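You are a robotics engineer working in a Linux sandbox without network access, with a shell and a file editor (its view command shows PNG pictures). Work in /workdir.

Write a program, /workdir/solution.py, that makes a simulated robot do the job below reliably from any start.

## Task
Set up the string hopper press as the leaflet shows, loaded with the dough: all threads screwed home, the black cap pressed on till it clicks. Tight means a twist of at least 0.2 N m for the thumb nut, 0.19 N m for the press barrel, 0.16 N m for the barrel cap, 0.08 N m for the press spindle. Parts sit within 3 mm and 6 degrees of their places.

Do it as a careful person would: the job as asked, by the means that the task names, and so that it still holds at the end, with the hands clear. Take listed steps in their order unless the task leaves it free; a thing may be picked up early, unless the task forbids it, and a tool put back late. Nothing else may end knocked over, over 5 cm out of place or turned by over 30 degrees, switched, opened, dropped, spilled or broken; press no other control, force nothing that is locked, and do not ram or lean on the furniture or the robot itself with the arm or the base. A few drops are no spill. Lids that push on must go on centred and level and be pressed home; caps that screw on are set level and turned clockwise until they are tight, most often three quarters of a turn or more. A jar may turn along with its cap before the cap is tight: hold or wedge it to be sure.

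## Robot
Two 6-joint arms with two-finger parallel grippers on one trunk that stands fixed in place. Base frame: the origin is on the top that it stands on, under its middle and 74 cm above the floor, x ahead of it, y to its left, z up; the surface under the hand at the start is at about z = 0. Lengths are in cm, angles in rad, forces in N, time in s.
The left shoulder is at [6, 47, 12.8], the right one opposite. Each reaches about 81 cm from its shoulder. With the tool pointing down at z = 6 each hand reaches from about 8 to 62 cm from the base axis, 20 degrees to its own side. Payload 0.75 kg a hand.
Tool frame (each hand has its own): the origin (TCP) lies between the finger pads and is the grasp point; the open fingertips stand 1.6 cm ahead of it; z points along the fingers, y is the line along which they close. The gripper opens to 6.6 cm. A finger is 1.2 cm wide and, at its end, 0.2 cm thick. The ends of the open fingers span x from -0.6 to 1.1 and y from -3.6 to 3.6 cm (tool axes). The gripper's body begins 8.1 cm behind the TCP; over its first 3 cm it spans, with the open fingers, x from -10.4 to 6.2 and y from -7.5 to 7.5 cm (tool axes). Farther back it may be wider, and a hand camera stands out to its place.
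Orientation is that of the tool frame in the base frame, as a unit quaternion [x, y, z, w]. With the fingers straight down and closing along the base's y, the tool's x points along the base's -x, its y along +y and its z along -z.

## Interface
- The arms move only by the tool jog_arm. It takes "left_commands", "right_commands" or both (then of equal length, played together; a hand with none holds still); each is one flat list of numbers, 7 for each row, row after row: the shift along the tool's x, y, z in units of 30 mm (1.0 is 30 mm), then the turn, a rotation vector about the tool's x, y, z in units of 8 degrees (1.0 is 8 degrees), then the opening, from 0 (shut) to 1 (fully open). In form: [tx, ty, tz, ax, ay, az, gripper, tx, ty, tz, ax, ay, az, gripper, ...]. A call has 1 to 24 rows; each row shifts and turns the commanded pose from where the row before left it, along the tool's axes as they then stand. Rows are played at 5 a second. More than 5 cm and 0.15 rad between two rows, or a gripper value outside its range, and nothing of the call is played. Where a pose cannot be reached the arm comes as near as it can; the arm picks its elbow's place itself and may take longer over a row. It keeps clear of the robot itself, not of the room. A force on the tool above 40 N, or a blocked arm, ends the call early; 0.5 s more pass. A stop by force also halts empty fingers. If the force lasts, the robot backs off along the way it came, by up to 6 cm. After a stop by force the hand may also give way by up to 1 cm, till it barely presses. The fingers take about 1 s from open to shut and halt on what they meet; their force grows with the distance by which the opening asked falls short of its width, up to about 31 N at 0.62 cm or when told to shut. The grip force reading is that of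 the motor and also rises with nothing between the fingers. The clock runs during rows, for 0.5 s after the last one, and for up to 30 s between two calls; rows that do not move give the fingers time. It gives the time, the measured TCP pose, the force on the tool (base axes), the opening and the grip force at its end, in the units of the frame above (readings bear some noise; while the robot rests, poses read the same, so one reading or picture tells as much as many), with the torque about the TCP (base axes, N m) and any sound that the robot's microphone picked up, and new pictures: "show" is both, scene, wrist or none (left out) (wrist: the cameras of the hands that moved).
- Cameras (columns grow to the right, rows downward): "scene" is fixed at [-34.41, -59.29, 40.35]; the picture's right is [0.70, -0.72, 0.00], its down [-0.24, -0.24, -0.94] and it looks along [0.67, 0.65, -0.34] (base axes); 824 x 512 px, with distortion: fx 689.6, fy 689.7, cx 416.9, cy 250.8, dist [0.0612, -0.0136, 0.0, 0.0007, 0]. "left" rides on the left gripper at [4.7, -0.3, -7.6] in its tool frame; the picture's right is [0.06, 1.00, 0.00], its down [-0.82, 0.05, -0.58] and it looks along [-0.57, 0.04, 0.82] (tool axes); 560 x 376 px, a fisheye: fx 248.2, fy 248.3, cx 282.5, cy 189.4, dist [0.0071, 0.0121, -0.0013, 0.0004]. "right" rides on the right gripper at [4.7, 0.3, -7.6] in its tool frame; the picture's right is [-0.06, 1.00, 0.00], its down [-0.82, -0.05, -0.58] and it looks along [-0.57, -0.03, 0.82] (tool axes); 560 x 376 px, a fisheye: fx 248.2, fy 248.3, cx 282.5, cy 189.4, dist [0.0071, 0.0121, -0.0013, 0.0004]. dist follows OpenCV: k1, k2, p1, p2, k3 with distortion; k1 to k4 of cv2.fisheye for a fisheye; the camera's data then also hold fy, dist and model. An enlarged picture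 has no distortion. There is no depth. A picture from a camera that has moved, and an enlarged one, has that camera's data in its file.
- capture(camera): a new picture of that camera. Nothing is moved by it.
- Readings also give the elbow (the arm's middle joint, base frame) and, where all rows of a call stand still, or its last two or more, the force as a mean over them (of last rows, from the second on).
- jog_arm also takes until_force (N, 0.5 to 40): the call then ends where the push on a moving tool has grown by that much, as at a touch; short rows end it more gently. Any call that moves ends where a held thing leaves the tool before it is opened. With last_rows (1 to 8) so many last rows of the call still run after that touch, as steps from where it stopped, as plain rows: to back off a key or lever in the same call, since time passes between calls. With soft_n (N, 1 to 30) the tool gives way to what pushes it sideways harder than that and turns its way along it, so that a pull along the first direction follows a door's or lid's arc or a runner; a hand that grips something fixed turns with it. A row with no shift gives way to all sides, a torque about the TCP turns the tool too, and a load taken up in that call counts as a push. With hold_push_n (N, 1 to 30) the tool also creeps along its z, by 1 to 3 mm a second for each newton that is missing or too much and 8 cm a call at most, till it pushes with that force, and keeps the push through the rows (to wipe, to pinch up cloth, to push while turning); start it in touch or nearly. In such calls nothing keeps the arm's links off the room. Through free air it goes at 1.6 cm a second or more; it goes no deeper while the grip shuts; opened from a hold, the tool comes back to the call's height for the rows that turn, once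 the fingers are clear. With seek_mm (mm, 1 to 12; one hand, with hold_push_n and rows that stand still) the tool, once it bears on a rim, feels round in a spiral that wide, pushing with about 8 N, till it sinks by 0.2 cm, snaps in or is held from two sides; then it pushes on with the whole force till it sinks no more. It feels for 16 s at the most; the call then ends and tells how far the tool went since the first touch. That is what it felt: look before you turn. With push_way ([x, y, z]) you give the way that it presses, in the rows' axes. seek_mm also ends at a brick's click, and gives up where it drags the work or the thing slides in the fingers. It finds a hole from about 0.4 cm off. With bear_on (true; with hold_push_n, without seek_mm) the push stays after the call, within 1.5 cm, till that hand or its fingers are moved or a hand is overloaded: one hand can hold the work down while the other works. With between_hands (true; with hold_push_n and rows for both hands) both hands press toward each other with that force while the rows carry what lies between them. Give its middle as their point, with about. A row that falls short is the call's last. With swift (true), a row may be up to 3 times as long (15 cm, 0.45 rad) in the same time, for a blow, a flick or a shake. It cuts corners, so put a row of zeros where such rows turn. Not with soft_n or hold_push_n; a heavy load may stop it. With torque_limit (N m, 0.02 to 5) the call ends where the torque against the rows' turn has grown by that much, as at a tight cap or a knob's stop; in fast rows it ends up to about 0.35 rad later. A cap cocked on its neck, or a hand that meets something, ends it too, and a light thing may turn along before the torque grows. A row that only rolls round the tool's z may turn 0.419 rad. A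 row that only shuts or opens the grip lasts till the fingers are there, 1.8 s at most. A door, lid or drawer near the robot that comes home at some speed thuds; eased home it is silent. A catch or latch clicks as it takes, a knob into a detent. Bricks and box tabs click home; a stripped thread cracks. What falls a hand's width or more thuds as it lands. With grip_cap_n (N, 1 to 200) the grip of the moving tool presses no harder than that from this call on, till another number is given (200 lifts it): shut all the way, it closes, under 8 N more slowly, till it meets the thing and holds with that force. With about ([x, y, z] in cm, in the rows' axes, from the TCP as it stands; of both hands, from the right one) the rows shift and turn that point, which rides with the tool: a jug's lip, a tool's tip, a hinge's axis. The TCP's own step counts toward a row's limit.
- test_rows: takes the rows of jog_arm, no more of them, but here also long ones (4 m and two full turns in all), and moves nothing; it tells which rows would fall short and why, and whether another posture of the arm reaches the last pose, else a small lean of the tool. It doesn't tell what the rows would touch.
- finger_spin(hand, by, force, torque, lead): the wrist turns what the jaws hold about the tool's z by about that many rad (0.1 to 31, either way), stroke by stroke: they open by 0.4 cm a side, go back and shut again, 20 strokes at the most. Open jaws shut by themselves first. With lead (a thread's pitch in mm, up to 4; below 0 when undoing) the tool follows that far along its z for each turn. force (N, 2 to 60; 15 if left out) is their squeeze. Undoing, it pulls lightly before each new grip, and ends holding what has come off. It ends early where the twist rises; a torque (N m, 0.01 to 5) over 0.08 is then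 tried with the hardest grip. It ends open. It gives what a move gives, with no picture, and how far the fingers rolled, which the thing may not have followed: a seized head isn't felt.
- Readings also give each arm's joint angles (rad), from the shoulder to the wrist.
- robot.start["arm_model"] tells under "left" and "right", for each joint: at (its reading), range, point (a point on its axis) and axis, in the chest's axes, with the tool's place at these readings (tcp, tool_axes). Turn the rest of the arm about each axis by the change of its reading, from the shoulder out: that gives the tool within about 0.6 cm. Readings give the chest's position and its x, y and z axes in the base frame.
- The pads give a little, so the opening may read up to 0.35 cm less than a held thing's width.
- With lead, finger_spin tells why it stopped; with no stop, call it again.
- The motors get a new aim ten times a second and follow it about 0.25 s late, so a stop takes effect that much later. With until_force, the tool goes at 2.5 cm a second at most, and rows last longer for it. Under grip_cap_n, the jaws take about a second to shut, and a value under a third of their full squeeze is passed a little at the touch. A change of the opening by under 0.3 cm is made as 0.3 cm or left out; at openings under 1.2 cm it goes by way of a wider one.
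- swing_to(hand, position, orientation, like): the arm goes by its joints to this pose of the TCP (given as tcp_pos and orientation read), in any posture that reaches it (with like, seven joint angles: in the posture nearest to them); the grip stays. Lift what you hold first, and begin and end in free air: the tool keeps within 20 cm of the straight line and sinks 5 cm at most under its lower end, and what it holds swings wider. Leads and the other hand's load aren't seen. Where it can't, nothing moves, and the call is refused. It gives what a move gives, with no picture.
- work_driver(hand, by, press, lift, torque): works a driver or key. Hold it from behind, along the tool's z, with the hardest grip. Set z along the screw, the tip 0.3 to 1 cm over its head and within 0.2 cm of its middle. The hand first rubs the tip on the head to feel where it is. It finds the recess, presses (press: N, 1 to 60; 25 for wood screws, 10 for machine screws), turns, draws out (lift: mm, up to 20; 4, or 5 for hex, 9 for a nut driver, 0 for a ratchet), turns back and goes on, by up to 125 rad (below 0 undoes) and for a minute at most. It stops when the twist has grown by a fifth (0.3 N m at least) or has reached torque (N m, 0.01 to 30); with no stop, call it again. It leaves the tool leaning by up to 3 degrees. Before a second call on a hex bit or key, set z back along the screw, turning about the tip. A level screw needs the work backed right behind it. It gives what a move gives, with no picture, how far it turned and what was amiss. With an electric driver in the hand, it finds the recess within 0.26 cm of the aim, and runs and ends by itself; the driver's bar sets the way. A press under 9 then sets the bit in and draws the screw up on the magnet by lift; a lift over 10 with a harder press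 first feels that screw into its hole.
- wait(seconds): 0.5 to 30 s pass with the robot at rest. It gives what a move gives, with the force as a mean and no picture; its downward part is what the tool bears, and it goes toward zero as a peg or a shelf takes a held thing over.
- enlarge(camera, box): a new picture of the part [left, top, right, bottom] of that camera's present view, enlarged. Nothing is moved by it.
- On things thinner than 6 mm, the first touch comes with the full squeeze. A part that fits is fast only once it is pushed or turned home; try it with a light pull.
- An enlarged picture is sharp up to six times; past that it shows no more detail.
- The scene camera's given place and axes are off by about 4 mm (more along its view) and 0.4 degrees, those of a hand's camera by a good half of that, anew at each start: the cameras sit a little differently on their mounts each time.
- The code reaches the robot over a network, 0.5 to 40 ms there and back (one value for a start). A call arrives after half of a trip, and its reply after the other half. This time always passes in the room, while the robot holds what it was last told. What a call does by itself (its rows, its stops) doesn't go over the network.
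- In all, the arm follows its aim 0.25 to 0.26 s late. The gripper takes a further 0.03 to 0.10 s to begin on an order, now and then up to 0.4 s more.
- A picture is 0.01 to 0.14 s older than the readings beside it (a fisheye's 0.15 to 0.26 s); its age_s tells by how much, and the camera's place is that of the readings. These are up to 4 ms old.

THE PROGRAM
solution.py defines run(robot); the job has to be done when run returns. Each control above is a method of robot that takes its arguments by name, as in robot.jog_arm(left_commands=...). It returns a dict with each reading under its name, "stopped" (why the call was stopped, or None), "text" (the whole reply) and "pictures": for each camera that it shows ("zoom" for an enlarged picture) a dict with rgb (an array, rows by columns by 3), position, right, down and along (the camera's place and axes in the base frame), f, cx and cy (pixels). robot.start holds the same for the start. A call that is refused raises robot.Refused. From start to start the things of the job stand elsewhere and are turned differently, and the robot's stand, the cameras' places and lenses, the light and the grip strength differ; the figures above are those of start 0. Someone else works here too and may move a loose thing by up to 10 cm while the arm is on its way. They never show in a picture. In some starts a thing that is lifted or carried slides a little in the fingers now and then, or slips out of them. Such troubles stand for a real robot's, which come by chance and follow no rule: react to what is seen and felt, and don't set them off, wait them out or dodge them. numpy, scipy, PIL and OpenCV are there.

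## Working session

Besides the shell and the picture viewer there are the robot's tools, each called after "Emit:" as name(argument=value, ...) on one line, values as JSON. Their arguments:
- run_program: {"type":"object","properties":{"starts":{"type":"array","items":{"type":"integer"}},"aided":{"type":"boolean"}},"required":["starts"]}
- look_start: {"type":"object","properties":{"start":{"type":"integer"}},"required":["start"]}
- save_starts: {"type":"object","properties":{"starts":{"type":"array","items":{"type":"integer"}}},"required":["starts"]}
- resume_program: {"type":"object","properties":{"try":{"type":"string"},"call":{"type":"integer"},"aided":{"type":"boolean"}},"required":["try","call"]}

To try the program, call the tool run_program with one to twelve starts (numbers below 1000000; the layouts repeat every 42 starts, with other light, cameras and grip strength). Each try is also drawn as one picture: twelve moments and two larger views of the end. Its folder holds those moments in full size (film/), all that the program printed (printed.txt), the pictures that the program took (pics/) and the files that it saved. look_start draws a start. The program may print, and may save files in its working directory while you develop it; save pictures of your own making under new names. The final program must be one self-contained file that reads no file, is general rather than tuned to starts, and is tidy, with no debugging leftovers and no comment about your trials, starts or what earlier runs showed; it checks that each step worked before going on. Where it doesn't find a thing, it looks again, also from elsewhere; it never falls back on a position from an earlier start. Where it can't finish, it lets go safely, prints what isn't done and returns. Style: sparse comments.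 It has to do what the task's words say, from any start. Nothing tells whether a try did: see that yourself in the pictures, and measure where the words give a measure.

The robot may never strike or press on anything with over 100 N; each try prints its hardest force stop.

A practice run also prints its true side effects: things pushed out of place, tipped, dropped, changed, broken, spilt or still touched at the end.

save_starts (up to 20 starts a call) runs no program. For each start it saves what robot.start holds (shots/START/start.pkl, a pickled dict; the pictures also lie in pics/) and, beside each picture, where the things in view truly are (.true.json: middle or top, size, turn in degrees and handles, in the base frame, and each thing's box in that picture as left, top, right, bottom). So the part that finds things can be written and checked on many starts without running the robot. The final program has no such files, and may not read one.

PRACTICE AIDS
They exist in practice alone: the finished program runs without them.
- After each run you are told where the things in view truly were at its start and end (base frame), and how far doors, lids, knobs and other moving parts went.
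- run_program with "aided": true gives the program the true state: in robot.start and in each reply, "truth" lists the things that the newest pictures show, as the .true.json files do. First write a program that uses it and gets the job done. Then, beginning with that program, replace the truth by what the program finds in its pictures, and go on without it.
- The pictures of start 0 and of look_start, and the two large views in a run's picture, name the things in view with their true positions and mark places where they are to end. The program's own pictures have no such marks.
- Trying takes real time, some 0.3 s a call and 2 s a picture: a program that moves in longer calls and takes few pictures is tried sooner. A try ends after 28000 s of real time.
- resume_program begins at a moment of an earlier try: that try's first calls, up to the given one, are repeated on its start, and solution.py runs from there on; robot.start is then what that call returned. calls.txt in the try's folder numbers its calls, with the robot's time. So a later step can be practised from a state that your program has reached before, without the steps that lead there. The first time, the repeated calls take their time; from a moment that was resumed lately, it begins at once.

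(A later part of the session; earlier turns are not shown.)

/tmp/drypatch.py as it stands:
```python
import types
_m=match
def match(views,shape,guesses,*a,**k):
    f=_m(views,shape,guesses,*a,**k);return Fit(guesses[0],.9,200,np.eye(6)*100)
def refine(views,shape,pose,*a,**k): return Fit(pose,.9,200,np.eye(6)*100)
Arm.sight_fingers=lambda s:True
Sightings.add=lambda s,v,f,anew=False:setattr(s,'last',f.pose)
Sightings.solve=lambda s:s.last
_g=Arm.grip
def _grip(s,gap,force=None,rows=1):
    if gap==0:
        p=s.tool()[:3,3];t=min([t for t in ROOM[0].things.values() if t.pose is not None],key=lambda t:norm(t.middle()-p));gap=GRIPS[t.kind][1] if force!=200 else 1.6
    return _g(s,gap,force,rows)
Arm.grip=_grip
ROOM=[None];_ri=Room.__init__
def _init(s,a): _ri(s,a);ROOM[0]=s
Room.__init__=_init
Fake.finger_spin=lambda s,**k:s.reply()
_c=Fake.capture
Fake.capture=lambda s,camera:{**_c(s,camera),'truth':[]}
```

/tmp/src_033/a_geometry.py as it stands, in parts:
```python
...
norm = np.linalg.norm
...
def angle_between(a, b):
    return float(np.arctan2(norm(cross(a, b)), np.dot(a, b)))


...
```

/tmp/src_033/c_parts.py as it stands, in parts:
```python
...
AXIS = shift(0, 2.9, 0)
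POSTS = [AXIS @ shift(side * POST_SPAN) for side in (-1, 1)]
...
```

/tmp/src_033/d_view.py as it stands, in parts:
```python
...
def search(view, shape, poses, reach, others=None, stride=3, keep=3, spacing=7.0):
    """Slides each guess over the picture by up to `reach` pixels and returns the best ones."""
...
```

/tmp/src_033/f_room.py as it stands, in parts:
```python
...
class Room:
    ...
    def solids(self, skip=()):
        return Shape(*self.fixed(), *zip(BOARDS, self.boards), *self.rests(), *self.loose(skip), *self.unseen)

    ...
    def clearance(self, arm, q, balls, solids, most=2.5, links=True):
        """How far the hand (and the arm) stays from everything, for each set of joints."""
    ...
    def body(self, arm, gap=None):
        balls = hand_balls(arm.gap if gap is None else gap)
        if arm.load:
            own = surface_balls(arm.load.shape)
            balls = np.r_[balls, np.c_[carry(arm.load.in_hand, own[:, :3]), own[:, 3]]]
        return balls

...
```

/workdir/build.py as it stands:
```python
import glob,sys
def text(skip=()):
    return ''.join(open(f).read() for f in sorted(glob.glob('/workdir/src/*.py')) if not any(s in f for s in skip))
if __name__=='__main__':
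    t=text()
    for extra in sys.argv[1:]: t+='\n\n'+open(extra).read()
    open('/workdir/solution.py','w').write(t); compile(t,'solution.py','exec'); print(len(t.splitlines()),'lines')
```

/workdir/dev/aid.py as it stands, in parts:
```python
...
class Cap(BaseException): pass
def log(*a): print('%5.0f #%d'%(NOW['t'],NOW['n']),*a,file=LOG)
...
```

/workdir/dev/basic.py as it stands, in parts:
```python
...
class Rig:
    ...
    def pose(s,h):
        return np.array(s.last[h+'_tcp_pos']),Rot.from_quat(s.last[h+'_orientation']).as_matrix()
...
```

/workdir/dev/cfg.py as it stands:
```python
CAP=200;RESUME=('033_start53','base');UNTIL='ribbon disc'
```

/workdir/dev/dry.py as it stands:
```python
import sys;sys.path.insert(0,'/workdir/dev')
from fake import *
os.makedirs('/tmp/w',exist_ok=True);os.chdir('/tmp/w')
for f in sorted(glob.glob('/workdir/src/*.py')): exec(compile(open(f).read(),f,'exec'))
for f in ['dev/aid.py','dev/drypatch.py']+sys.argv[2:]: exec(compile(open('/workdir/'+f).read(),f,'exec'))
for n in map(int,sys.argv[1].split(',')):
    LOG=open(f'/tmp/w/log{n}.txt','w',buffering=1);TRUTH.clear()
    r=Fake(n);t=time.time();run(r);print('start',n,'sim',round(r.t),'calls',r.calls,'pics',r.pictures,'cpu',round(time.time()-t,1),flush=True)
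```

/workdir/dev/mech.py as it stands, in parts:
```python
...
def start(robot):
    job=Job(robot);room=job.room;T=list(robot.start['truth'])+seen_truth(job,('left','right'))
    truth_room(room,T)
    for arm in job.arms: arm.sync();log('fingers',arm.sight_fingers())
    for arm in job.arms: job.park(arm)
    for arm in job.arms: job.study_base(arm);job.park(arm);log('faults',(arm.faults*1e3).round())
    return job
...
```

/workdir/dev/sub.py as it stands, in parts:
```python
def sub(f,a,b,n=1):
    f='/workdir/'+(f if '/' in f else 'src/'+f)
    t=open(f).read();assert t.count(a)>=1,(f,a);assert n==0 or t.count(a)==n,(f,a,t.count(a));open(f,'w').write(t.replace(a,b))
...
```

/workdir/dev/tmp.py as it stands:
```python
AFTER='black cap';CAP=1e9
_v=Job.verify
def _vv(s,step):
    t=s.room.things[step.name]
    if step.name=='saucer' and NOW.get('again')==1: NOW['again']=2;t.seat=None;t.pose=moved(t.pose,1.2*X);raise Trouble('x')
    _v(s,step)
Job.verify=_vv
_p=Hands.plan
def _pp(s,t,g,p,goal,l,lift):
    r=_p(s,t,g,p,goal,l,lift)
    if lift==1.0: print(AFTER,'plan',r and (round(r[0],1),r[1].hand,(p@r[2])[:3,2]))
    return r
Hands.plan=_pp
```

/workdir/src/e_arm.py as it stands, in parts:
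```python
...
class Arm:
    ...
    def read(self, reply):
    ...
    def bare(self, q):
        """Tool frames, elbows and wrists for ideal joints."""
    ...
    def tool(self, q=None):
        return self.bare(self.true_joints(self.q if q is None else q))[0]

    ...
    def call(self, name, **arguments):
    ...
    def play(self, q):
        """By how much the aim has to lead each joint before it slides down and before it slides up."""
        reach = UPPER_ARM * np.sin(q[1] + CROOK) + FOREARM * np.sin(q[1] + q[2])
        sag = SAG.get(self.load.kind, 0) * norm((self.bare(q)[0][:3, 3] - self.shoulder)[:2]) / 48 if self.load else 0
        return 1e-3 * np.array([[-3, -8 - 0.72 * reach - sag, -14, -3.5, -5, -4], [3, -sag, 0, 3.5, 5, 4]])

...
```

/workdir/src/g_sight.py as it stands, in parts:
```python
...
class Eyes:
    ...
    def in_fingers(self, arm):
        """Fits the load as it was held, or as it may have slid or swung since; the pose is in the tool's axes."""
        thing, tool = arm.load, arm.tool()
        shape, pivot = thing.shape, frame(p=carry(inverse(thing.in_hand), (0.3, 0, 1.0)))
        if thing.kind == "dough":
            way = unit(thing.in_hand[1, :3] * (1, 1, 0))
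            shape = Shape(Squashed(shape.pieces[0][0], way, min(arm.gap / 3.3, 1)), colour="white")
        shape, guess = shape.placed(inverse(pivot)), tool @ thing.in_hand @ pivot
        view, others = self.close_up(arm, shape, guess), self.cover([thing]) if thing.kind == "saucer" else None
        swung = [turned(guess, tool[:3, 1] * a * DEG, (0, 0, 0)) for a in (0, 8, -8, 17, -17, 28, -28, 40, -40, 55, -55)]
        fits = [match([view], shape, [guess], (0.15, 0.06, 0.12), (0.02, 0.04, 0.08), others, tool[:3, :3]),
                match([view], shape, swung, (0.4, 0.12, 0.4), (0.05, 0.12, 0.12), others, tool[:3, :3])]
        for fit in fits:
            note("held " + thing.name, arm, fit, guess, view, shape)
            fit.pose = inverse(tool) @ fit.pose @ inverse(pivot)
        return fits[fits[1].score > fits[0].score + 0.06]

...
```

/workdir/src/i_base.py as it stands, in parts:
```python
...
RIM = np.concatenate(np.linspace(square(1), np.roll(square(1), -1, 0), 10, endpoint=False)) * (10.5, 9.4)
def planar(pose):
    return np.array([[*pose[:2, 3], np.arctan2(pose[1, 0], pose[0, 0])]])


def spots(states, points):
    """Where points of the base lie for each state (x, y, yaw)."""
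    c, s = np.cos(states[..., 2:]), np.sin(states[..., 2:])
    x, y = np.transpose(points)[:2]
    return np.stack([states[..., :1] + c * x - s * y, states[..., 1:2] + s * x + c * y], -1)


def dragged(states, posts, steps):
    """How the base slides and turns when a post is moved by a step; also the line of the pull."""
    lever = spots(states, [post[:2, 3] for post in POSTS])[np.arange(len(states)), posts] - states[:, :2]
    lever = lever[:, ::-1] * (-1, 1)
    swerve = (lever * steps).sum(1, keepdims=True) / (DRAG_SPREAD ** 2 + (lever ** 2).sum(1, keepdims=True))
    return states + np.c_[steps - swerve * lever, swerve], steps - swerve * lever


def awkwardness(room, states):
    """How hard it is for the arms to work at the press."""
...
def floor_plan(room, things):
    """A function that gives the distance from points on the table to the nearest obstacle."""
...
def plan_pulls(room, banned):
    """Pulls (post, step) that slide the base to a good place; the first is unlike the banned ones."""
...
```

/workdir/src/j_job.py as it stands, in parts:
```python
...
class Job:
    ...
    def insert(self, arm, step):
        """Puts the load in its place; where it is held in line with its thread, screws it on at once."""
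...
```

```bash
cd /workdir && cat > /tmp/p.py <<'E'
_bb=bring_base
def bring_base(room,eyes):
    s0=planar(room.base);P=plan_pulls(room,[]);space=floor_plan(room,[t for t in room.things.values() if t.pose is not None]);s=s0;g=[]
    for post,step in P:
        m=9
        for k in range(8): s=dragged(s,[post],step[None]/8)[0];m=min(m,space(spots(s,RIM)).min())
        g.append(round(float(m),1))
    _bb(room,eyes);s=planar(room.base);pts=spots(s,[M[:2,3] for M in [AXIS]+POSTS])[0]
    print('start gap %.1f'%space(spots(s0,RIM)).min(),g,'awk %.1f'%awkwardness(room,s)[0],'pole %.1f'%norm(pts-(-3.2,0),axis=1).min(),'reach %.1f'%min(norm(pts[0]-a.shoulder[:2]) for a in room.arms),end=' ');raise Cap()
E
cp /tmp/p.py dev/tmp.py; python dev/dry.py 0,1,2,3,4,5,6,7,8,9,10,11,12,13,14,15,16,17,18,19 dev/tmp.py | grep -v "^start [0-9]* sim" | cut -c1-120
```

```text
start gap 2.0 [1.2] awk 1.7 pole 29.0 reach 46.9 crash
start gap 2.2 [1.5, 2.0] awk 1.6 pole 27.0 reach 46.2 crash
start gap 2.0 [1.5, 1.5, 2.1] awk 1.5 pole 22.8 reach 43.4 crash
start gap 3.0 [2.2, 2.2] awk 0.0 pole 16.4 reach 46.3 crash
start gap 2.8 [1.2, 1.5, 2.0] awk 1.0 pole 21.9 reach 46.4 crash
start gap 3.5 [2.8, 2.7] awk 0.0 pole 19.3 reach 45.8 crash
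start gap 1.5 [1.5, 1.5, 1.5] awk 1.8 pole 21.9 reach 44.5 crash
start gap 0.0 [0.2] awk 2.1 pole 22.8 reach 45.9 crash
start gap 1.0 [1.0, 1.8] awk 1.6 pole 24.0 reach 43.8 crash
start gap 0.2 [0.2, 1.9] awk 1.4 pole 17.6 reach 45.0 crash
start gap 1.1 [1.4, 1.8] awk 1.4 pole 25.9 reach 46.4 crash
start gap 3.0 [2.5, 2.6] awk 1.4 pole 15.3 reach 46.4 crash
start gap 2.8 [1.2, 1.5] awk 2.3 pole 30.3 reach 46.1 crash
start gap 2.0 [1.8, 1.8] awk 0.2 pole 15.8 reach 46.8 crash
start gap 2.0 [1.2, 1.4, 2.0] awk 2.3 pole 29.8 reach 47.0 crash
start gap 2.0 [2.0, 1.5] awk 2.4 pole 32.2 reach 46.8 crash
start gap 2.0 [1.2, 1.2, 1.5, 1.2] awk 0.9 pole 22.3 reach 45.8 crash
start gap 4.0 [2.8] awk 0.3 pole 15.7 reach 45.2 crash
start gap 2.2 [2.0, 1.5] awk 1.6 pole 26.0 reach 45.9 crash
start gap 1.5 [2.0] awk 0.5 pole 17.2 reach 47.3 crash
```

```bash
cd /workdir && for d in runs/033_* runs/031_*; do echo -n "${d:5} "; awk '/ pull /{p=1;next} p&&/station/{sub(/.*n[0-9]+ /,"");sub(/ERR.*/,"");printf "%s| ",$0;p=0} /=====/{exit}' $d/log.txt; echo; done | cut -c1-220
```

```text
033_start46 
033_start48 [0.1  0.08 0.05] [ 0.3 -0.1  1.6] | [0.4  0.07 0.02] [-0.2 -0.  -2.5] | [ 0.02  0.05 -0.1 ] [0.  0.  0.8] | [ 0.57  0.   -0.07] [ 0.  -0.1  5. ] | [0.3  0.13 0.03] [-0.2 -0.1 -1.7] | 
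033_start49 [-0.15 -0.39  0.02] [-0.1 -0.1  3.4] | 
033_start51 [0.08 0.02 0.13] [-0.2 -0.1 -0.8] | [0.04 0.04 0.27] [-0.3 -0.2 -0.3] | 
033_start52 [ 0.45 -0.02 -0.06] [-0.   0.2  2.7] | [0.5  0.11 0.01] [-0.1 -0.1 -3.6] | [ 0.44 -0.17  0.  ] [-0.1  0.1 -3.4] | 
033_start53 [-0.2   0.31  0.14] [-0.3  0.   3.7] | [-0.28 -0.64  0.2 ] [-0.2 -0.   5.9] | 
033_start54 [ 0.43  0.07 -0.16] [ 0.  -0.1 -2.8] | [-0.03  0.11 -0.12] [ 0.2 -0.1  1.1] | 
033_start56 [0.41 0.04 0.06] [ 0.1 -0.  -2.4] | [ 0.38 -0.06 -0.02] [-0.1 -0.1  3.1] | [0.37 0.14 0.02] [ 0.  -0.   3.1] | 
031_start13 [ 0.03  0.2  -0.03] [0.1 0.1 1.6] | [-0.08 -0.27  0.11] [ 0.1 -0.1  2.2] | 
031_start2 [ 0.16  0.1  -0.03] [0.1 0.1 1.6] | [ 0.22 -0.08 -0.01] [-0.2 -0.2 -1.2] | [ 0.23  0.08 -0.11] [0.  0.  2.3] | 
031_start3 [-0.08 -0.65  0.06] [-0.2 -0.  -4.6] | [-0.04  0.12  0.11] [-0.2  0.  -0.3] | 
031_start8 [ 0.01 -0.04  0.02] [ 0.1  0.2 -0.8] | [ 0.59  0.07 -0.04] [ 0.2 -0.1  3.3] | [ 0.22  0.04 -0.03] [-0.  -0.1 -2.8] | 
```

```bash
cd /workdir && cat > /tmp/a.py <<'E'
import glob,re,os
for d in sorted(glob.glob('runs/033_*')+glob.glob('runs/031_*')+glob.glob('runs/028_*')):
    L=[l for l in open(d+'/log.txt') if ' held ' in l and '[' in l]
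    P=[re.search(r'#(\d+) held (.*) [lr] ([-\d.]+) n(\d+) \[(.*?)\] \[(.*?)\]',l) for l in L];P=[p for p in P if p]
    for a,b in zip(P,P[1:]):
        if a[1]==b[1] and float(b[3])>float(a[3])+0.045: print(d[5:],a[1],a[2],a[3],b[3],b[5],'|',b[6])
E
python /tmp/a.py; grep -h TROUBLE runs/033_*/log.txt | sed 's/.*TROUBLE //' | cut -c1-60 | sort | uniq -c | sort -rn
```

```text
028_start20 1813 spindle 0.46 0.53  0.06 -0.   -0.08 |  0.6 -0.8  2.1
028_start22 1151 dough 0.35 0.40 -0.32 -0.01  0.38 | -0.3  1.9 -3.3
028_start22 1167 dough 0.35 0.68  0.33  0.04 -0.35 | -0.2  0.2  0.5
028_start22 1272 barrel 0.28 0.52  0.05 -0.09  0.26 | 0.7 4.2 3.1
028_start24 642 first nut 0.34 0.39 -0.29  0.02 -0.01 |   0.5 -36.7   0.7
028_start26 1031 second nut 0.31 0.36  0.11  0.   -0.15 | -1.  -0.1 -0. 
031_start8 1318 second nut 0.21 0.26  0.21 -0.05  0.08 |   0.6 -37.5   1.3
031_start8 1325 second nut 0.21 0.26  0.25 -0.06 -0.01 |   0.2 -37.2   0.9
031_start8 1598 second nut 0.29 0.37 0.14 0.03 0.02 |  -1.8 -34.7  -3. 
031_start8 2309 dough 0.58 0.65 -0.21  0.01 -0.36 |  2.9  1.  -1.8
033_start49 621 second nut 0.30 0.36  0.09  0.04 -0.15 | -4.4  0.9 -0.6
033_start51 1657 spindle 0.33 0.38 0.   0.02 0.07 |  0.2  0.3 -0.3
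033_start53 542 first nut 0.32 0.38 -0.19 -0.01  0.04 |   1.4 -41.3   2.3
033_start53 1042 second nut 0.21 0.28 -0.06  0.01 -0.11 |   1.5 -37.    2.2
033_start54 392 ribbon disc 0.24 0.68 0.08 0.01 0.13 |  -0.8 -34.1   5.5
033_start54 1012 second nut 0.24 0.31  0.06 -0.   -0.12 |  0.5 -0.1  0. 
033_start54 1357 barrel 0.07 0.39 -0.2  -0.   -0.05 |   0.  -20.2   0.2
033_start56 639 saucer 0.63 0.68  0.05  0.07 -0.09 | -7.9  0.9  2. 
      4 the barrel is nowhere to be seen 
      3 the spindle has slid in the fingers 
      3 the saucer does not sit right 
      3 the left arm was stopped: stopped in row 6 (left hand): the 
      3 the first nut is not seen between the fingers 
      2 the ribbon disc cannot be set down as it is held 
      2 no free way for the arm 
      1 the steel disc is not where it was 
      1 the second nut has slid in the fingers 
      1 the right arm was stopped: stopped in row 5 (right hand): th
      1 the left arm was stopped: stopped in row 19 (left hand): the
      1 the first nut is not seen in the hand 
      1 the dough is not where it was 
      1 the base is not where it was 
      1 the barrel has slid in the fingers 
```

```bash
cd /workdir && grep -n "!! [a-z]" runs/033_*/log.txt | cut -c1-200; grep -n -B7 -A3 "saucer does not sit" runs/033_*/log.txt | cut -c16-190 | head -50
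```

```text
runs/033_start46/log.txt:1:    6 #2   !! stopped in row 19 (left hand): the arm was blocked; the commanded pose is now the measured []
runs/033_start52/log.txt:260:  904 #904   !! stopped in row 6 (left hand): the held thing left the tool; the commanded pose is now the  []
runs/033_start54/log.txt:439: 1322 #1354   !! stopped in row 6 (left hand): the arm was blocked; the commanded pose is now the measured  []
runs/033_start56/log.txt:124:  523 #524   !! stopped in row 6 (left hand): the held thing left the tool; the commanded pose is now the  []
runs/033_start56/log.txt:513: 1624 #1506   !! stopped in row 5 (right hand): the held thing left the tool; the commanded pose is now the []
8/log.txt-153-  677 #606 mate r 0.60 n572 [ 0.05 -0.01  0.05] [-0.   0.1  0. ] 
8/log.txt-154-  677 #606 seat saucer r 0.89 n518 [ 0.16 -0.21  0.02] [-0.2 -0.1 -0. ] ERR [-0.28  0.15  0.06] tilt 0/0
8/log.txt-155-  677 #606 verify l [1.35 0.03 0.09 0.  ] [ 0.26  0.06 -0.01]
8/log.txt-156-  677 #606 verify l [1.35 0.06 0.03 0.  ] [0.25 0.1  0.02]
8/log.txt-157-  677 #606 verify l [1.4  0.04 0.02 0.  ] [0.26 0.1  0.01]
8/log.txt-158-  677 #606 verify l [1.31 0.06 0.04 0.  ] [0.25 0.09 0.02]
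8/log.txt-159-  677 #606 verify l [1.31 0.06 0.04 0.  ] [0.25 0.09 0.02]
8/log.txt:160:  677 #606 TROUBLE the saucer does not sit right 
8/log.txt-161-  687 #614 study saucer r 0.64 n1059 [-0.02 -0.1   0.09] [ 0.3  0.2 -0. ] ERR [-0.3   0.05  0.15] tilt 0/0
8/log.txt-162-  699 #619 saucer r 0.67 n407 [ 0.    0.09 -0.06] [-0.  -0.2  0. ] ERR [-0.3   0.14  0.09] tilt 0/0
8/log.txt-163-  703 #622 settled r off [ 0.01  0.06 -0.06] [-0.4  0.1 -0. ] gap 1.40 sq 0.1 F [ 3.  7. -1.]

4/log.txt-154-  568 #693 mate l 0.61 n528 [ 0.04 -0.06  0.09] [0.1 0.2 0.1] 
4/log.txt-155-  568 #693 seat saucer l 0.79 n514 [-0.1   0.23 -0.01] [-0.1 -0.3 -0. ] ERR [-0.18 -0.04 -0.02] tilt 0/0
4/log.txt-156-  568 #693 verify l [1.24 0.32 0.07 0.  ] [-0.21 -0.13 -0.1 ]
4/log.txt-157-  568 #693 verify l [1.14 0.18 0.01 0.  ] [-0.22 -0.07 -0.05]
4/log.txt-158-  568 #693 verify l [1.28 0.02 0.07 0.  ] [-0.25 -0.07  0.01]
4/log.txt-159-  568 #693 verify l [1.28 0.04 0.07 0.  ] [-0.25 -0.07 -0.01]
4/log.txt-160-  568 #693 verify l [1.28 0.02 0.07 0.  ] [-0.25 -0.07  0.01]
4/log.txt:161:  568 #693 TROUBLE the saucer does not sit right 
4/log.txt-162-  578 #701 study saucer l 0.59 n1318 [-0.    0.1  -0.03] [ 0.3 -0.1 -9.9] ERR [-0.18  0.06 -0.04] tilt 0/0
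4/log.txt-163-  592 #706 saucer r 0.69 n485 [ 0.01 -0.09  0.28] [ 0.1  0.3 -0. ] ERR [-0.17 -0.03  0.24] tilt 0/0
4/log.txt-164-  596 #709 settled r off [ 0.05  0.03 -0.1 ] [-0.2  0.2  0. ] gap 1.41 sq 0.0 F [ 1.  2. -3.]

6/log.txt-155-  628 #613 mate l 0.62 n1011 [-0.01 -0.09  0.09] [-0.1  0.1  0.2] 
6/log.txt-156-  628 #613 seat saucer l 0.64 n398 [-0.15  0.16  0.05] [-0.1 -0.2  0. ] ERR [-0.26 -0.02  0.07] tilt 0/0
6/log.txt-157-  628 #613 verify l [1.09 0.14 0.04 0.  ] [-0.21 -0.04  0.04]
6/log.txt-158-  628 #613 verify l [1.03 0.09 0.04 0.  ] [-0.2  -0.05  0.03]
6/log.txt-159-  628 #613 verify l [1.13 0.1  0.07 0.  ] [-0.22 -0.04  0.03]
6/log.txt-160-  628 #613 verify l [1.09 0.16 0.05 0.  ] [-0.22 -0.04  0.05]
6/log.txt-161-  628 #613 verify l [1.13 0.1  0.07 0.  ] [-0.22 -0.04  0.03]
6/log.txt:162:  628 #613 TROUBLE the saucer does not sit right 
6/log.txt-163-  638 #621 study saucer l 0.40 n1037 [0.03 0.06 0.17] [  0.3  -0.1 -50. ] ERR [-0.24  0.04  0.22] tilt 0/0
6/log.txt-164-  653 #628 saucer l 0.67 n371 [-0.12  0.01 -0.2 ] [ 0.1  0.  -0. ] ERR [-0.35  0.05  0.02] tilt 0/0
6/log.txt-165-  660 #634 settled l off [ 0.01  0.05 -0.11] [-0.1  0.  -0.1] gap 1.39 sq 0.1 F [-0.  2. -3.]
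```

```bash
cd /workdir && cat > /tmp/e.py <<'E'
import sys;sys.path.insert(0,'dev')
from sub import *
sub('g_sight.py','''        return fits[fits[1].score > fits[0].score + 0.06]''','''        return fits[fits[1].score > fits[0].score + 0.06 + 0.2 * angle_between(fits[1].pose[:3, 2], thing.in_hand[:3, 2])]''')
E
python /tmp/e.py; grep -n "def angle_between" -A3 src/a_geometry.py; grep -n "class Fit" -A 14 src/d_view.py; python - <<'E'
import re
t=open('/workdir/src/g_sight.py').read()
print(re.findall(r'return fits\[.*',t))
E
echo "CAP=3200" > dev/cfg.py; python dev/dry.py 3,16; python build.py dev/aid.py dev/cfg.py; rm -rf /tmp/src_036; cp -r src /tmp/src_036
```

```text
77:def angle_between(a, b):
78-    return float(np.arctan2(norm(cross(a, b)), np.dot(a, b)))
79-
80-
145:class Fit:
146-    def __init__(self, pose, score=0.0, count=0, information=None, stray=0.0):
147-        self.pose, self.score, self.count, self.stray = pose, score, count, stray
148-        self.information = np.zeros((6, 6)) if information is None else information
149-
150-    def merit(self):
151-        return (self.score - 0.1 - 0.004 * min(self.stray, 20)) * np.sqrt(self.count)
152-
153-
154-def belief(pose, place, angle, axes=None):
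155-    """Information matrix for a frame known to within `place` cm and `angle` rad along its own axes."""
156-    R = pose[:3, :3] if axes is None else axes
157-    information = np.zeros((6, 6))
158-    information[:3, :3] = R @ np.diag(np.ones(3) / np.square(place)) @ R.T
159-    information[3:, 3:] = R @ np.diag(np.ones(3) / np.square(angle)) @ R.T
['return fits[fits[1].score > fits[0].score + 0.06 + 0.2 * angle_between(fits[1].pose[:3, 2], thing.in_hand[:3, 2])]']
start 3 sim 984 calls 933 pics 178 cpu 10.1
start 16 sim 1042 calls 1058 pics 185 cpu 10.4
2831 lines
```

Emit:
run_program(starts=[46,53,57,58,59,60,61,63], aided=true)

```text
start 46: the program ran to its end; ended at 3 s after 3 calls; force stops 0; side effects: none; picture: runs/036_start46/film.png
truly, at the start (base frame, cm): press base middle [34.6, -3.5, 4.5], turned -88.0 degrees; steel saucer middle [35.5, 29.5, 1.9], turned -146.0 degrees; press bridge middle [46.0, 27.5, 2.6], turned -90.0 degrees; steel disc middle [30.8, -43.3, 1.5], turned 15.0 degrees; star disc middle [20.1, 15.3, 1.3], turned 176.0 degrees; ribbon disc middle [21.3, 23.5, 1.5], turned 72.0 degrees; noodle disc middle [12.0, 33.7, 0.6], turned 111.0 degrees; dough roll middle [24.8, -21.9, 3.3], turned -57.0 degrees; press piston middle [38.1, -44.1, 2.3], turned 79.0 degrees; hand wheel middle [34.3, -24.2, 1.7], turned -96.0 degrees; thumb nut middle [32.6, 19.7, 1.8], turned -81.0 degrees; thumb nut middle [47.9, 10.1, 1.8], turned 43.0 degrees; press barrel middle [45.4, -24.4, 3.6], turned -179.0 degrees; barrel cap middle [43.8, -32.3, 2.6], turned 87.0 degrees; press spindle middle [22.3, -41.2, 2.2], turned -26.0 degrees; wheel cap middle [43.1, -17.5, 1.0], turned 174.0 degrees
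truly, at the end (base frame, cm): press base middle [34.6, -3.5, 4.5], turned -88.0 degrees; steel saucer middle [35.5, 29.5, 1.9], turned -146.0 degrees; press bridge middle [46.0, 27.5, 2.6], turned -90.0 degrees; steel disc middle [30.8, -43.3, 1.5], turned 15.0 degrees; star disc middle [20.1, 15.3, 1.3], turned 176.0 degrees; ribbon disc middle [21.3, 23.5, 1.5], turned 72.0 degrees; noodle disc middle [12.0, 33.7, 0.6], turned 111.0 degrees; dough roll middle [24.8, -21.9, 3.3], turned -57.0 degrees; press piston middle [38.1, -44.1, 2.3], turned 79.0 degrees; hand wheel middle [34.3, -24.2, 1.7], turned -96.0 degrees; thumb nut middle [32.6, 19.7, 1.8], turned -81.0 degrees; thumb nut middle [47.9, 10.1, 1.8], turned 43.0 degrees; press barrel middle [45.4, -24.4, 3.6], turned -179.0 degrees; barrel cap middle [43.8, -32.3, 2.6], turned 87.0 degrees; press spindle middle [22.3, -41.2, 2.2], turned -26.0 degrees; wheel cap middle [43.1, -17.5, 1.0], turned 174.0 degrees
crash

start 53: the program ran to its end; ended at 3202 s after 2405 calls; force stops 0; side effects: none; picture: runs/036_start53/film.png
truly, at the start (base frame, cm): press base middle [37.6, 6.8, 4.5], turned -175.0 degrees; steel saucer middle [34.5, 42.0, 1.9], turned -90.0 degrees; press bridge middle [46.0, 37.5, 2.6], turned -90.0 degrees; steel disc middle [19.5, -11.6, 1.1], turned 143.0 degrees; star disc middle [10.9, 22.5, 0.6], turned 89.0 degrees; ribbon disc middle [24.7, 42.8, 1.5], turned 7.0 degrees; noodle disc middle [21.0, 23.9, 1.5], turned 175.0 degrees; dough roll middle [27.1, -16.9, 3.3], turned 5.0 degrees; press piston middle [24.1, -32.4, 2.3], turned -64.0 degrees; hand wheel middle [35.2, -16.5, 1.7], turned -90.0 degrees; thumb nut middle [34.5, 29.5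, 1.8], turned -61.0 degrees; thumb nut middle [31.4, 20.6, 1.8], turned -2.0 degrees; press barrel middle [47.2, -15.0, 3.6], turned 37.0 degrees; barrel cap middle [37.0, -34.6, 2.6], turned 118.0 degrees; press spindle middle [24.7, -25.6, 2.2], turned 82.0 degrees; wheel cap middle [37.5, -23.9, 1.7], turned -97.0 degrees
truly, at the end (base frame, cm): press base middle [19.0, 4.7, 4.5], turned 169.0 degrees; steel saucer middle [18.5, 2.3, 3.2], turned 5.0 degrees; press bridge middle [18.5, 2.3, 7.7], turned 169.0 degrees; steel disc middle [18.5, 2.4, 8.4], turned 107.0 degrees; star disc middle [26.5, 9.7, 2.8], turned 50.0 degrees; ribbon disc middle [20.1, 10.7, 2.8], turned -11.0 degrees; noodle disc middle [13.6, 12.1, 2.8], turned 169.0 degrees; dough roll middle [18.5, 2.5, 10.6], turned -1.0 degrees; press piston middle [24.1, -32.4, 2.3], turned -64.0 degrees; hand wheel middle [35.2, -16.5, 1.7], turned -90.0 degrees; thumb nut middle [25.6, 1.0, 8.4], turned 118.0 degrees; thumb nut middle [11.4, 3.7, 8.4], turned 83.0 degrees; press barrel middle [72.3, -29.7, 2.7], turned 174.0 degrees; barrel cap middle [37.0, -34.6, 2.6], turned 118.0 degrees; press spindle middle [23.9, -25.4, 2.2], turned 152.0 degrees; wheel cap middle [37.5, -23.9, 1.7], turned -97.0 degrees
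crash

start 57: the program ran to its end; ended at 1957 s after 1884 calls; force stops 0; side effects: none; picture: runs/036_start57/film.png
truly, at the start (base frame, cm): press base middle [32.9, 6.4, 4.5], turned -97.0 degrees; steel saucer middle [25.6, 48.6, 1.8], turned -141.0 degrees; press bridge middle [41.0, 37.5, 2.6], turned -90.0 degrees; steel disc middle [14.6, -32.0, 1.5], turned 155.0 degrees; star disc middle [7.7, 22.9, 0.6], turned -77.0 degrees; ribbon disc middle [3.4, 29.4, 0.6], turned 78.0 degrees; noodle disc middle [22.9, 28.4, 1.5], turned -29.0 degrees; dough roll middle [15.8, -22.6, 3.3], turned 117.0 degrees; press piston middle [22.0, -31.2, 2.3], turned 26.0 degrees; hand wheel middle [27.6, -14.4, 1.7], turned 42.0 degrees; thumb nut middle [32.0, 30.8, 1.8], turned 92.0 degrees; thumb nut middle [35.9, 25.1, 1.8], turned 72.0 degrees; press barrel middle [33.2, -28.7, 3.6], turned 16.0 degrees; barrel cap middle [43.2, -21.0, 2.6], turned -163.0 degrees; press spindle middle [41.9, -28.7, 2.2], turned -144.0 degrees; wheel cap middle [41.0, -35.7, 1.7], turned 102.0 degrees
truly, at the end (base frame, cm): press base middle [17.8, 2.2, 4.5], turned -86.0 degrees; steel saucer middle [20.2, 2.4, 3.2], turned -9.0 degrees; press bridge middle [20.2, 2.5, 7.7], turned -86.0 degrees; star disc middle [11.2, 8.5, 2.8], turned -86.0 degrees; ribbon disc middle [11.6, 1.8, 2.8], turned 94.0 degrees; noodle disc middle [12.1, -4.9, 2.8], turned 34.0 degrees; hand wheel middle [20.1, 2.4, 22.5], turned -162.0 degrees; thumb nut middle [19.7, 9.6, 8.4], turned 162.0 degrees; thumb nut middle [20.7, -4.8, 8.4], turned 111.0 degrees; press barrel middle [20.2, 2.5, 11.8], turned -145.0 degrees; barrel cap middle [20.2, 2.5, 16.5],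 turned 77.0 degrees; press spindle middle [20.2, 2.5, 20.1], turned -70.0 degrees; wheel cap middle [20.2, 2.5, 24.1], turned 40.0 degrees; bridge board middle [30.5, 34.0, 1.0], turned -90.0 degrees; barrel board middle [28.8, -22.9, 1.7], turned -87.0 degrees; press leaflet middle [57.3, 6.1, 13.3], turned -88.0 degrees

start 58: the program ran to its end; ended at 2249 s after 2084 calls; force stops 0; side effects: none; picture: runs/036_start58/film.png
truly, at the start (base frame, cm): press base middle [38.7, 1.7, 4.5], turned -95.0 degrees; steel saucer middle [32.7, 39.0, 1.9], turned -67.0 degrees; press bridge middle [46.0, 32.5, 2.6], turned -90.0 degrees; steel disc middle [21.4, -23.2, 1.5], turned 163.0 degrees; star disc middle [19.9, 22.8, 1.2], turned -171.0 degrees; ribbon disc middle [10.6, 28.2, 0.6], turned 130.0 degrees; noodle disc middle [19.1, 15.5, 1.1], turned -35.0 degrees; dough roll middle [19.9, -30.2, 3.3], turned -1.0 degrees; press piston middle [27.0, -37.9, 2.3], turned -6.0 degrees; hand wheel middle [32.8, -22.2, 1.7], turned -83.0 degrees; thumb nut middle [34.9, 28.3, 1.8], turned 18.0 degrees; thumb nut middle [35.7, 20.8, 1.8], turned -64.0 degrees; press barrel middle [42.4, -24.3, 3.6], turned 110.0 degrees; barrel cap middle [50.9, -34.4, 2.3], turned 22.0 degrees; press spindle middle [38.0, -40.5, 1.6], turned -75.0 degrees; wheel cap middle [21.0, -37.0, 1.7], turned -58.0 degrees
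truly, at the end (base frame, cm): press base middle [17.9, 3.2, 4.5], turned -85.0 degrees; steel saucer middle [20.3, 3.4, 3.2], turned 177.0 degrees; press bridge middle [20.4, 3.4, 7.7], turned -85.0 degrees; star disc middle [11.3, 9.4, 2.8], turned 155.0 degrees; ribbon disc middle [11.8, 2.7, 2.8], turned 94.0 degrees; noodle disc middle [12.3, -3.9, 2.8], turned 35.0 degrees; hand wheel middle [20.4, 3.5, 22.5], turned 76.0 degrees; thumb nut middle [19.7, 10.6, 8.4], turned 100.0 degrees; thumb nut middle [20.9, -3.8, 8.4], turned 5.0 degrees; press barrel middle [20.4, 3.4, 11.8], turned -43.0 degrees; barrel cap middle [20.4, 3.4, 16.5], turned -38.0 degrees; press spindle middle [20.4, 3.4, 20.1], turned -102.0 degrees; wheel cap middle [20.4, 3.4, 24.1], turned -165.0 degrees; barrel board middle [33.4, -26.6, 1.7], turned -83.0 degrees; bridge board middle [35.5, 29.0, 1.0], turned -90.0 degrees

start 59: the program ran to its end; ended at 1814 s after 1628 calls; force stops 0; side effects: none; picture: runs/036_start59/film.png
truly, at the start (base frame, cm): press base middle [32.2, -4.5, 4.5], turned 0.0 degrees; steel saucer middle [34.2, 38.3, 1.9], turned 53.0 degrees; press bridge middle [46.0, 27.5, 2.6], turned -90.0 degrees; steel disc middle [22.0, -43.7, 1.5], turned 4.0 degrees; star disc middle [10.8, 13.1, 0.6], turned -9.0 degrees; ribbon disc middle [12.2, 26.2, 0.6], turned -95.0 degrees; noodle disc middle [25.8, 26.5, 1.5], turned 93.0 degrees; dough roll middle [16.8, -30.4, 1.6], turned 92.0 degrees; press piston middle [34.5, -41.3, 2.3], turned 8.0 degrees; hand wheel middle [35.2, -26.5, 1.7], turned -90.0 degrees; thumb nut middle [39.6, 25.4, 1.8], turned -170.0 degrees; thumb nut middle [48.6, -12.7, 0.9], turned 164.0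 degrees; press barrel middle [45.3, -22.7, 5.2], turned 90.0 degrees; barrel cap middle [46.7, -32.9, 2.6], turned -5.0 degrees; press spindle middle [28.2, -36.7, 2.2], turned 48.0 degrees; wheel cap middle [39.9, -40.9, 1.7], turned -44.0 degrees
truly, at the end (base frame, cm): press base middle [19.8, -5.8, 4.5], turned 5.0 degrees; steel saucer middle [19.5, -3.3, 3.2], turned -91.0 degrees; press bridge middle [19.6, -3.4, 7.7], turned -175.0 degrees; steel disc middle [19.6, -3.3, 8.4], turned 25.0 degrees; star disc middle [13.9, -12.6, 2.8], turned 5.0 degrees; ribbon disc middle [20.4, -12.0, 2.8], turned 5.0 degrees; noodle disc middle [26.9, -11.4, 2.8], turned 6.0 degrees; dough roll middle [19.6, -3.4, 10.6], turned 61.0 degrees; hand wheel middle [19.6, -3.3, 22.5], turned -152.0 degrees; thumb nut middle [12.4, -4.1, 8.4], turned -115.0 degrees; thumb nut middle [26.7, -2.7, 8.4], turned -64.0 degrees; press barrel middle [19.6, -3.4, 11.8], turned -99.0 degrees; barrel cap middle [19.6, -3.4, 16.5], turned -165.0 degrees; press spindle middle [19.6, -3.4, 20.1], turned -63.0 degrees; wheel cap middle [19.6, -3.4, 24.1], turned -122.0 degrees; barrel board middle [35.5, -31.5, 1.7], turned -90.0 degrees

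start 60: the program ran to its end; ended at 2724 s after 2590 calls; force stops 1, the hardest at 44 N; side effects: hp dough broken; picture: runs/036_start60/film.png
truly, at the start (base frame, cm): press base middle [34.3, 5.6, 4.5], turned -95.0 degrees; steel saucer middle [28.6, 40.5, 1.9], turned 17.0 degrees; press bridge middle [41.0, 37.5, 2.6], turned -90.0 degrees; steel disc middle [14.6, -20.2, 1.2], turned 178.0 degrees; star disc middle [17.1, 19.0, 1.1], turned -60.0 degrees; ribbon disc middle [14.2, 30.7, 1.1], turned -140.0 degrees; noodle disc middle [2.0, 30.7, 0.6], turned -3.0 degrees; dough roll middle [11.4, -32.6, 1.6], turned 93.0 degrees; press piston middle [29.2, -31.6, 2.3], turned -174.0 degrees; hand wheel middle [28.9, -19.3, 1.7], turned 1.0 degrees; thumb nut middle [25.7, 29.0, 1.8], turned -175.0 degrees; thumb nut middle [31.0, 23.3, 1.8], turned -17.0 degrees; press barrel middle [43.3, -21.9, 3.3], turned 83.0 degrees; barrel cap middle [22.1, -30.8, 2.6], turned 108.0 degrees; press spindle middle [37.4, -33.3, 2.2], turned 51.0 degrees; wheel cap middle [26.7, -9.9, 1.7], turned -143.0 degrees
truly, at the end (base frame, cm): press base middle [26.6, 6.6, 4.5], turned -71.0 degrees; steel saucer middle [29.1, 7.6, 3.2], turned 115.0 degrees; press bridge middle [28.8, 7.4, 7.7], turned -71.0 degrees; star disc middle [18.6, 11.0, 2.8], turned -71.0 degrees; ribbon disc middle [20.6, 4.6, 2.8], turned -71.0 degrees; noodle disc middle [22.8, -1.6, 2.8], turned -80.0 degrees; dough roll middle [23.1, 6.8, 3.8], turned -100.0 degrees; hand wheel middle [28.8, 7.4, 22.5], turned -89.0 degrees; thumb nut middle [26.5, 14.2, 8.4], turned 136.0 degrees; thumb nut middle [31.2, 0.6, 8.4], turned -72.0 degrees; press barrel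 middle [28.8, 7.4, 11.8], turned -151.0 degrees; barrel cap middle [28.8, 7.4, 16.5], turned 6.0 degrees; press spindle middle [28.8, 7.4, 20.1], turned -86.0 degrees; wheel cap middle [28.8, 7.4, 24.1], turned -51.0 degrees; bridge board middle [30.5, 34.0, 1.0], turned -90.0 degrees; barrel board middle [30.5, -21.5, 1.7], turned -90.0 degrees

start 61: the program ran to its end; ended at 2063 s after 1804 calls; force stops 1, the hardest at 40 N; side effects: none; picture: runs/036_start61/film.png
truly, at the start (base frame, cm): press base middle [30.7, -2.3, 4.5], turned -177.0 degrees; steel saucer middle [34.4, 38.9, 1.7], turned 81.0 degrees; press bridge middle [46.0, 27.5, 2.6], turned -90.0 degrees; steel disc middle [33.9, -44.3, 1.5], turned -75.0 degrees; star disc middle [10.4, 14.7, 0.6], turned 123.0 degrees; ribbon disc middle [27.6, 23.2, 1.5], turned -159.0 degrees; noodle disc middle [10.3, 24.7, 0.6], turned 125.0 degrees; dough roll middle [36.5, -18.3, 3.3], turned 83.0 degrees; press piston middle [22.4, -31.7, 2.3], turned -180.0 degrees; hand wheel middle [35.2, -26.5, 1.7], turned -90.0 degrees; thumb nut middle [24.2, 38.9, 1.2], turned -113.0 degrees; thumb nut middle [46.9, 11.6, 1.8], turned 21.0 degrees; press barrel middle [47.6, -7.7, 2.7], turned -101.0 degrees; barrel cap middle [45.3, -31.5, 2.6], turned 90.0 degrees; press spindle middle [25.2, -25.1, 2.2], turned 49.0 degrees; wheel cap middle [29.0, -36.6, 1.7], turned 106.0 degrees
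truly, at the end (base frame, cm): press base middle [19.6, -2.2, 4.5], turned 179.0 degrees; steel saucer middle [19.5, -4.4, 3.2], turned -160.0 degrees; press bridge middle [19.6, -4.5, 7.7], turned 180.0 degrees; steel disc middle [19.7, -4.5, 8.4], turned -62.0 degrees; star disc middle [26.2, 4.0, 2.8], turned 119.0 degrees; ribbon disc middle [19.8, 4.1, 2.8], turned 179.0 degrees; noodle disc middle [13.0, 4.1, 2.8], turned 59.0 degrees; dough roll middle [19.8, -4.5, 10.6], turned 101.0 degrees; press piston middle [19.7, -4.6, 14.4], turned 180.0 degrees; hand wheel middle [19.6, -4.5, 22.5], turned 33.0 degrees; thumb nut middle [12.4, -4.5, 8.4], turned 57.0 degrees; thumb nut middle [26.8, -4.7, 8.4], turned -91.0 degrees; press barrel middle [19.6, -4.5, 11.8], turned 48.0 degrees; barrel cap middle [19.6, -4.5, 16.5], turned -134.0 degrees; press spindle middle [19.6, -4.5, 20.1], turned -59.0 degrees; wheel cap middle [19.6, -4.5, 24.1], turned 45.0 degrees

start 63: the program ran to its end; ended at 2219 s after 2050 calls; force stops 0; side effects: none; picture: runs/036_start63/film.png
truly, at the start (base frame, cm): press base middle [31.6, 1.6, 4.5], turned -90.0 degrees; steel saucer middle [29.1, 42.8, 1.9], turned 171.0 degrees; press bridge middle [40.6, 32.5, 2.6], turned -94.0 degrees; steel disc middle [14.5, -32.8, 1.1], turned -130.0 degrees; star disc middle [12.7, 21.0, 1.1], turned 26.0 degrees; ribbon disc middle [21.3, 24.3, 1.5], turned 71.0 degrees; noodle disc middle [8.8, 31.8, 0.6], turned -122.0 degrees; dough roll middle [17.9, -24.4, 3.3], turned 80.0 degrees; press piston middle [24.1, -32.0, 2.3], turned 11.0 degrees; hand wheel middle [36.2, -16.3, 1.7], turned 10.0 degrees; thumb nut middle [27.8, 25.3, 1.8],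 turned -126.0 degrees; thumb nut middle [39.8, 15.8, 1.8], turned 174.0 degrees; press barrel middle [37.0, -40.3, 3.3], turned -41.0 degrees; barrel cap middle [36.9, -30.7, 2.6], turned 92.0 degrees; press spindle middle [21.4, -40.9, 1.5], turned -44.0 degrees; wheel cap middle [27.0, -17.9, 1.7], turned -23.0 degrees
truly, at the end (base frame, cm): press base middle [16.7, 2.9, 4.5], turned -90.0 degrees; steel saucer middle [19.2, 2.9, 3.2], turned -113.0 degrees; press bridge middle [19.1, 3.0, 7.7], turned -90.0 degrees; star disc middle [10.5, 9.6, 2.8], turned 29.0 degrees; ribbon disc middle [10.5, 3.1, 2.8], turned -90.0 degrees; noodle disc middle [10.4, -3.5, 2.8], turned -91.0 degrees; hand wheel middle [19.0, 3.0, 22.5], turned 85.0 degrees; thumb nut middle [19.1, 10.1, 8.4], turned -88.0 degrees; thumb nut middle [19.1, -4.3, 8.4], turned 166.0 degrees; press barrel middle [19.1, 3.0, 11.8], turned -86.0 degrees; barrel cap middle [19.1, 3.0, 16.5], turned 70.0 degrees; press spindle middle [19.1, 3.0, 20.1], turned -99.0 degrees; wheel cap middle [19.1, 3.0, 24.1], turned -43.0 degrees; bridge board middle [29.8, 29.8, 1.0], turned -94.0 degrees; barrel board middle [30.5, -26.5, 1.7], turned -90.0 degrees
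```

```bash
cd /workdir; cat runs/036_start46/log.txt | cut -c1-260 | head -8; cat runs/036_start46/calls.txt; for s in 53 57 58 59 60 61 63; do echo "== $s"; grep -h "TROUBLE\|!! [a-z]\|relay\|GAVE" runs/036_start$s/log.txt | cut -c1-150; done
```

```text
    1 #1 TROUBLE no free way for the arm 
    2 #2 TROUBLE no free way for the arm 
    3 #3 TROUBLE no free way for the arm 
    3 #3 Traceback (most recent call last):
  File "solution.py", line 2794, in run
    job.persist(job.get_bearings, 3)
    ~~~~~~~~~~~^^^^^^^^^^^^^^^^^^^^^
  File "solution.py", line 2682, in persist
1 1.2 s swing_to
2 2.1 s swing_to
3 2.9 s swing_to
== 53
 1579 #1338 TROUBLE the barrel is nowhere to be seen 
 2000 #1614 TROUBLE the barrel is nowhere to be seen 
 2442 #1902 TROUBLE the barrel is nowhere to be seen 
 2883 #2188 TROUBLE the barrel is nowhere to be seen 
== 57
== 58
  589 #576 TROUBLE the saucer is not seen in the hand 
 1331 #1227 TROUBLE the barrel has slid in the fingers 
 1644 #1511 TROUBLE the cap has slid in the fingers 
 2042 #1840 TROUBLE the wheel is not where it was 
== 59
== 60
  859 #727   !! stopped in row 7 (left hand): the held thing left the tool; the commanded pose is now the  []
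  859 #727 TROUBLE the left arm was stopped: stopped in row 7 (left hand): the held thing left the tool; the commanded pose is no 
 1292 #1239 relay r [  5.92 -23.2    1.7 ] [0.87 0.5  0.  ] dough (1.6, 1.6, 2.9, 0.87, 2.5, 1.8, False)
 1504 #1416 TROUBLE the base is not where it was 
 1592 #1451 TROUBLE the barrel does not sit right 
 1852 #1841 relay l [ 4.31 24.13  2.93] [ 0.86 -0.5  -0.06] barrel (2.8, 2.8, 4.8, 0.9, 31, 1.3, False)
 2113 #2072   !! stopped in row 6 (right hand): the force on the tool passed its limit at 44 N (the reading []
 2113 #2072 TROUBLE the right arm was stopped: stopped in row 6 (right hand): the force on the tool passed its limit at 44 N (the  
== 61
  857 #778 relay l [24.  34.   0.9] [0. 0. 1.] second nut (1.2, 1.2, 2.75, 0.85, 31, 1.3, False)
 1269 #1131   !! stopped in row 6 (left hand): the arm was blocked; the commanded pose is now the measured  []
 1269 #1131 TROUBLE the left arm was stopped: stopped in row 6 (left hand): the arm was blocked; the commanded pose is now the mea 
 1272 #1142   !! stopped in row 5 (left hand): the force on the tool passed its limit at 40 N (the readings []
 1272 #1142 TROUBLE the left arm was stopped: stopped in row 5 (left hand): the force on the tool passed its limit at 40 N (the re 
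== 63
 1149 #1097   !! stopped in row 7 (right hand): the held thing left the tool; the commanded pose is now the []
 1149 #1097 TROUBLE the right arm was stopped: stopped in row 7 (right hand): the held thing left the tool; the commanded pose is  
 1224 #1161   !! stopped in row 7 (right hand): the held thing left the tool; the commanded pose is now the []
 1224 #1161 TROUBLE the right arm was stopped: stopped in row 7 (right hand): the held thing left the tool; the commanded pose is  
 1499 #1415 TROUBLE the piston has slid in the fingers 
 2038 #1902 TROUBLE the wheel does not go in 
 2182 #2016 TROUBLE the black cap has slid in the fingers 
```

```bash
cd /workdir && cat > dev/tmp.py <<'E'
def run(robot):
    job=Job(robot);room=job.room
    for arm in job.arms:
        print(arm.hand,'start',arm.q,arm.tool()[:3,3],robot.start[arm.hand+'_joint angles'],robot.start[arm.hand+'_elbow'])
    arm=job.arms[0]
    for k in range(2):
        aim=arm.q+arm.play(arm.q).mean(0);aim+=(aim[2]<0.35)*(0.6-aim[2])*np.array([0,-0.55,1,0,-0.45,0]);M=arm.bare(aim)[0]
        r=arm.call("swing_to",hand=arm.hand,position=M[:3,3].tolist(),orientation=Rotation.from_matrix(M[:3,:3]).as_quat().tolist(),like=np.insert(aim*arm.signs,2,0).tolist())
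        print('aim',aim,M[:3,3],'->',arm.q,arm.tool()[:3,3]);print(r['text'][:500])
        print('clear',room.clearance(arm,arm.q,room.body(arm),room.solids()))
E
python build.py dev/aid.py dev/tmp.py
```

```text
2840 lines
```

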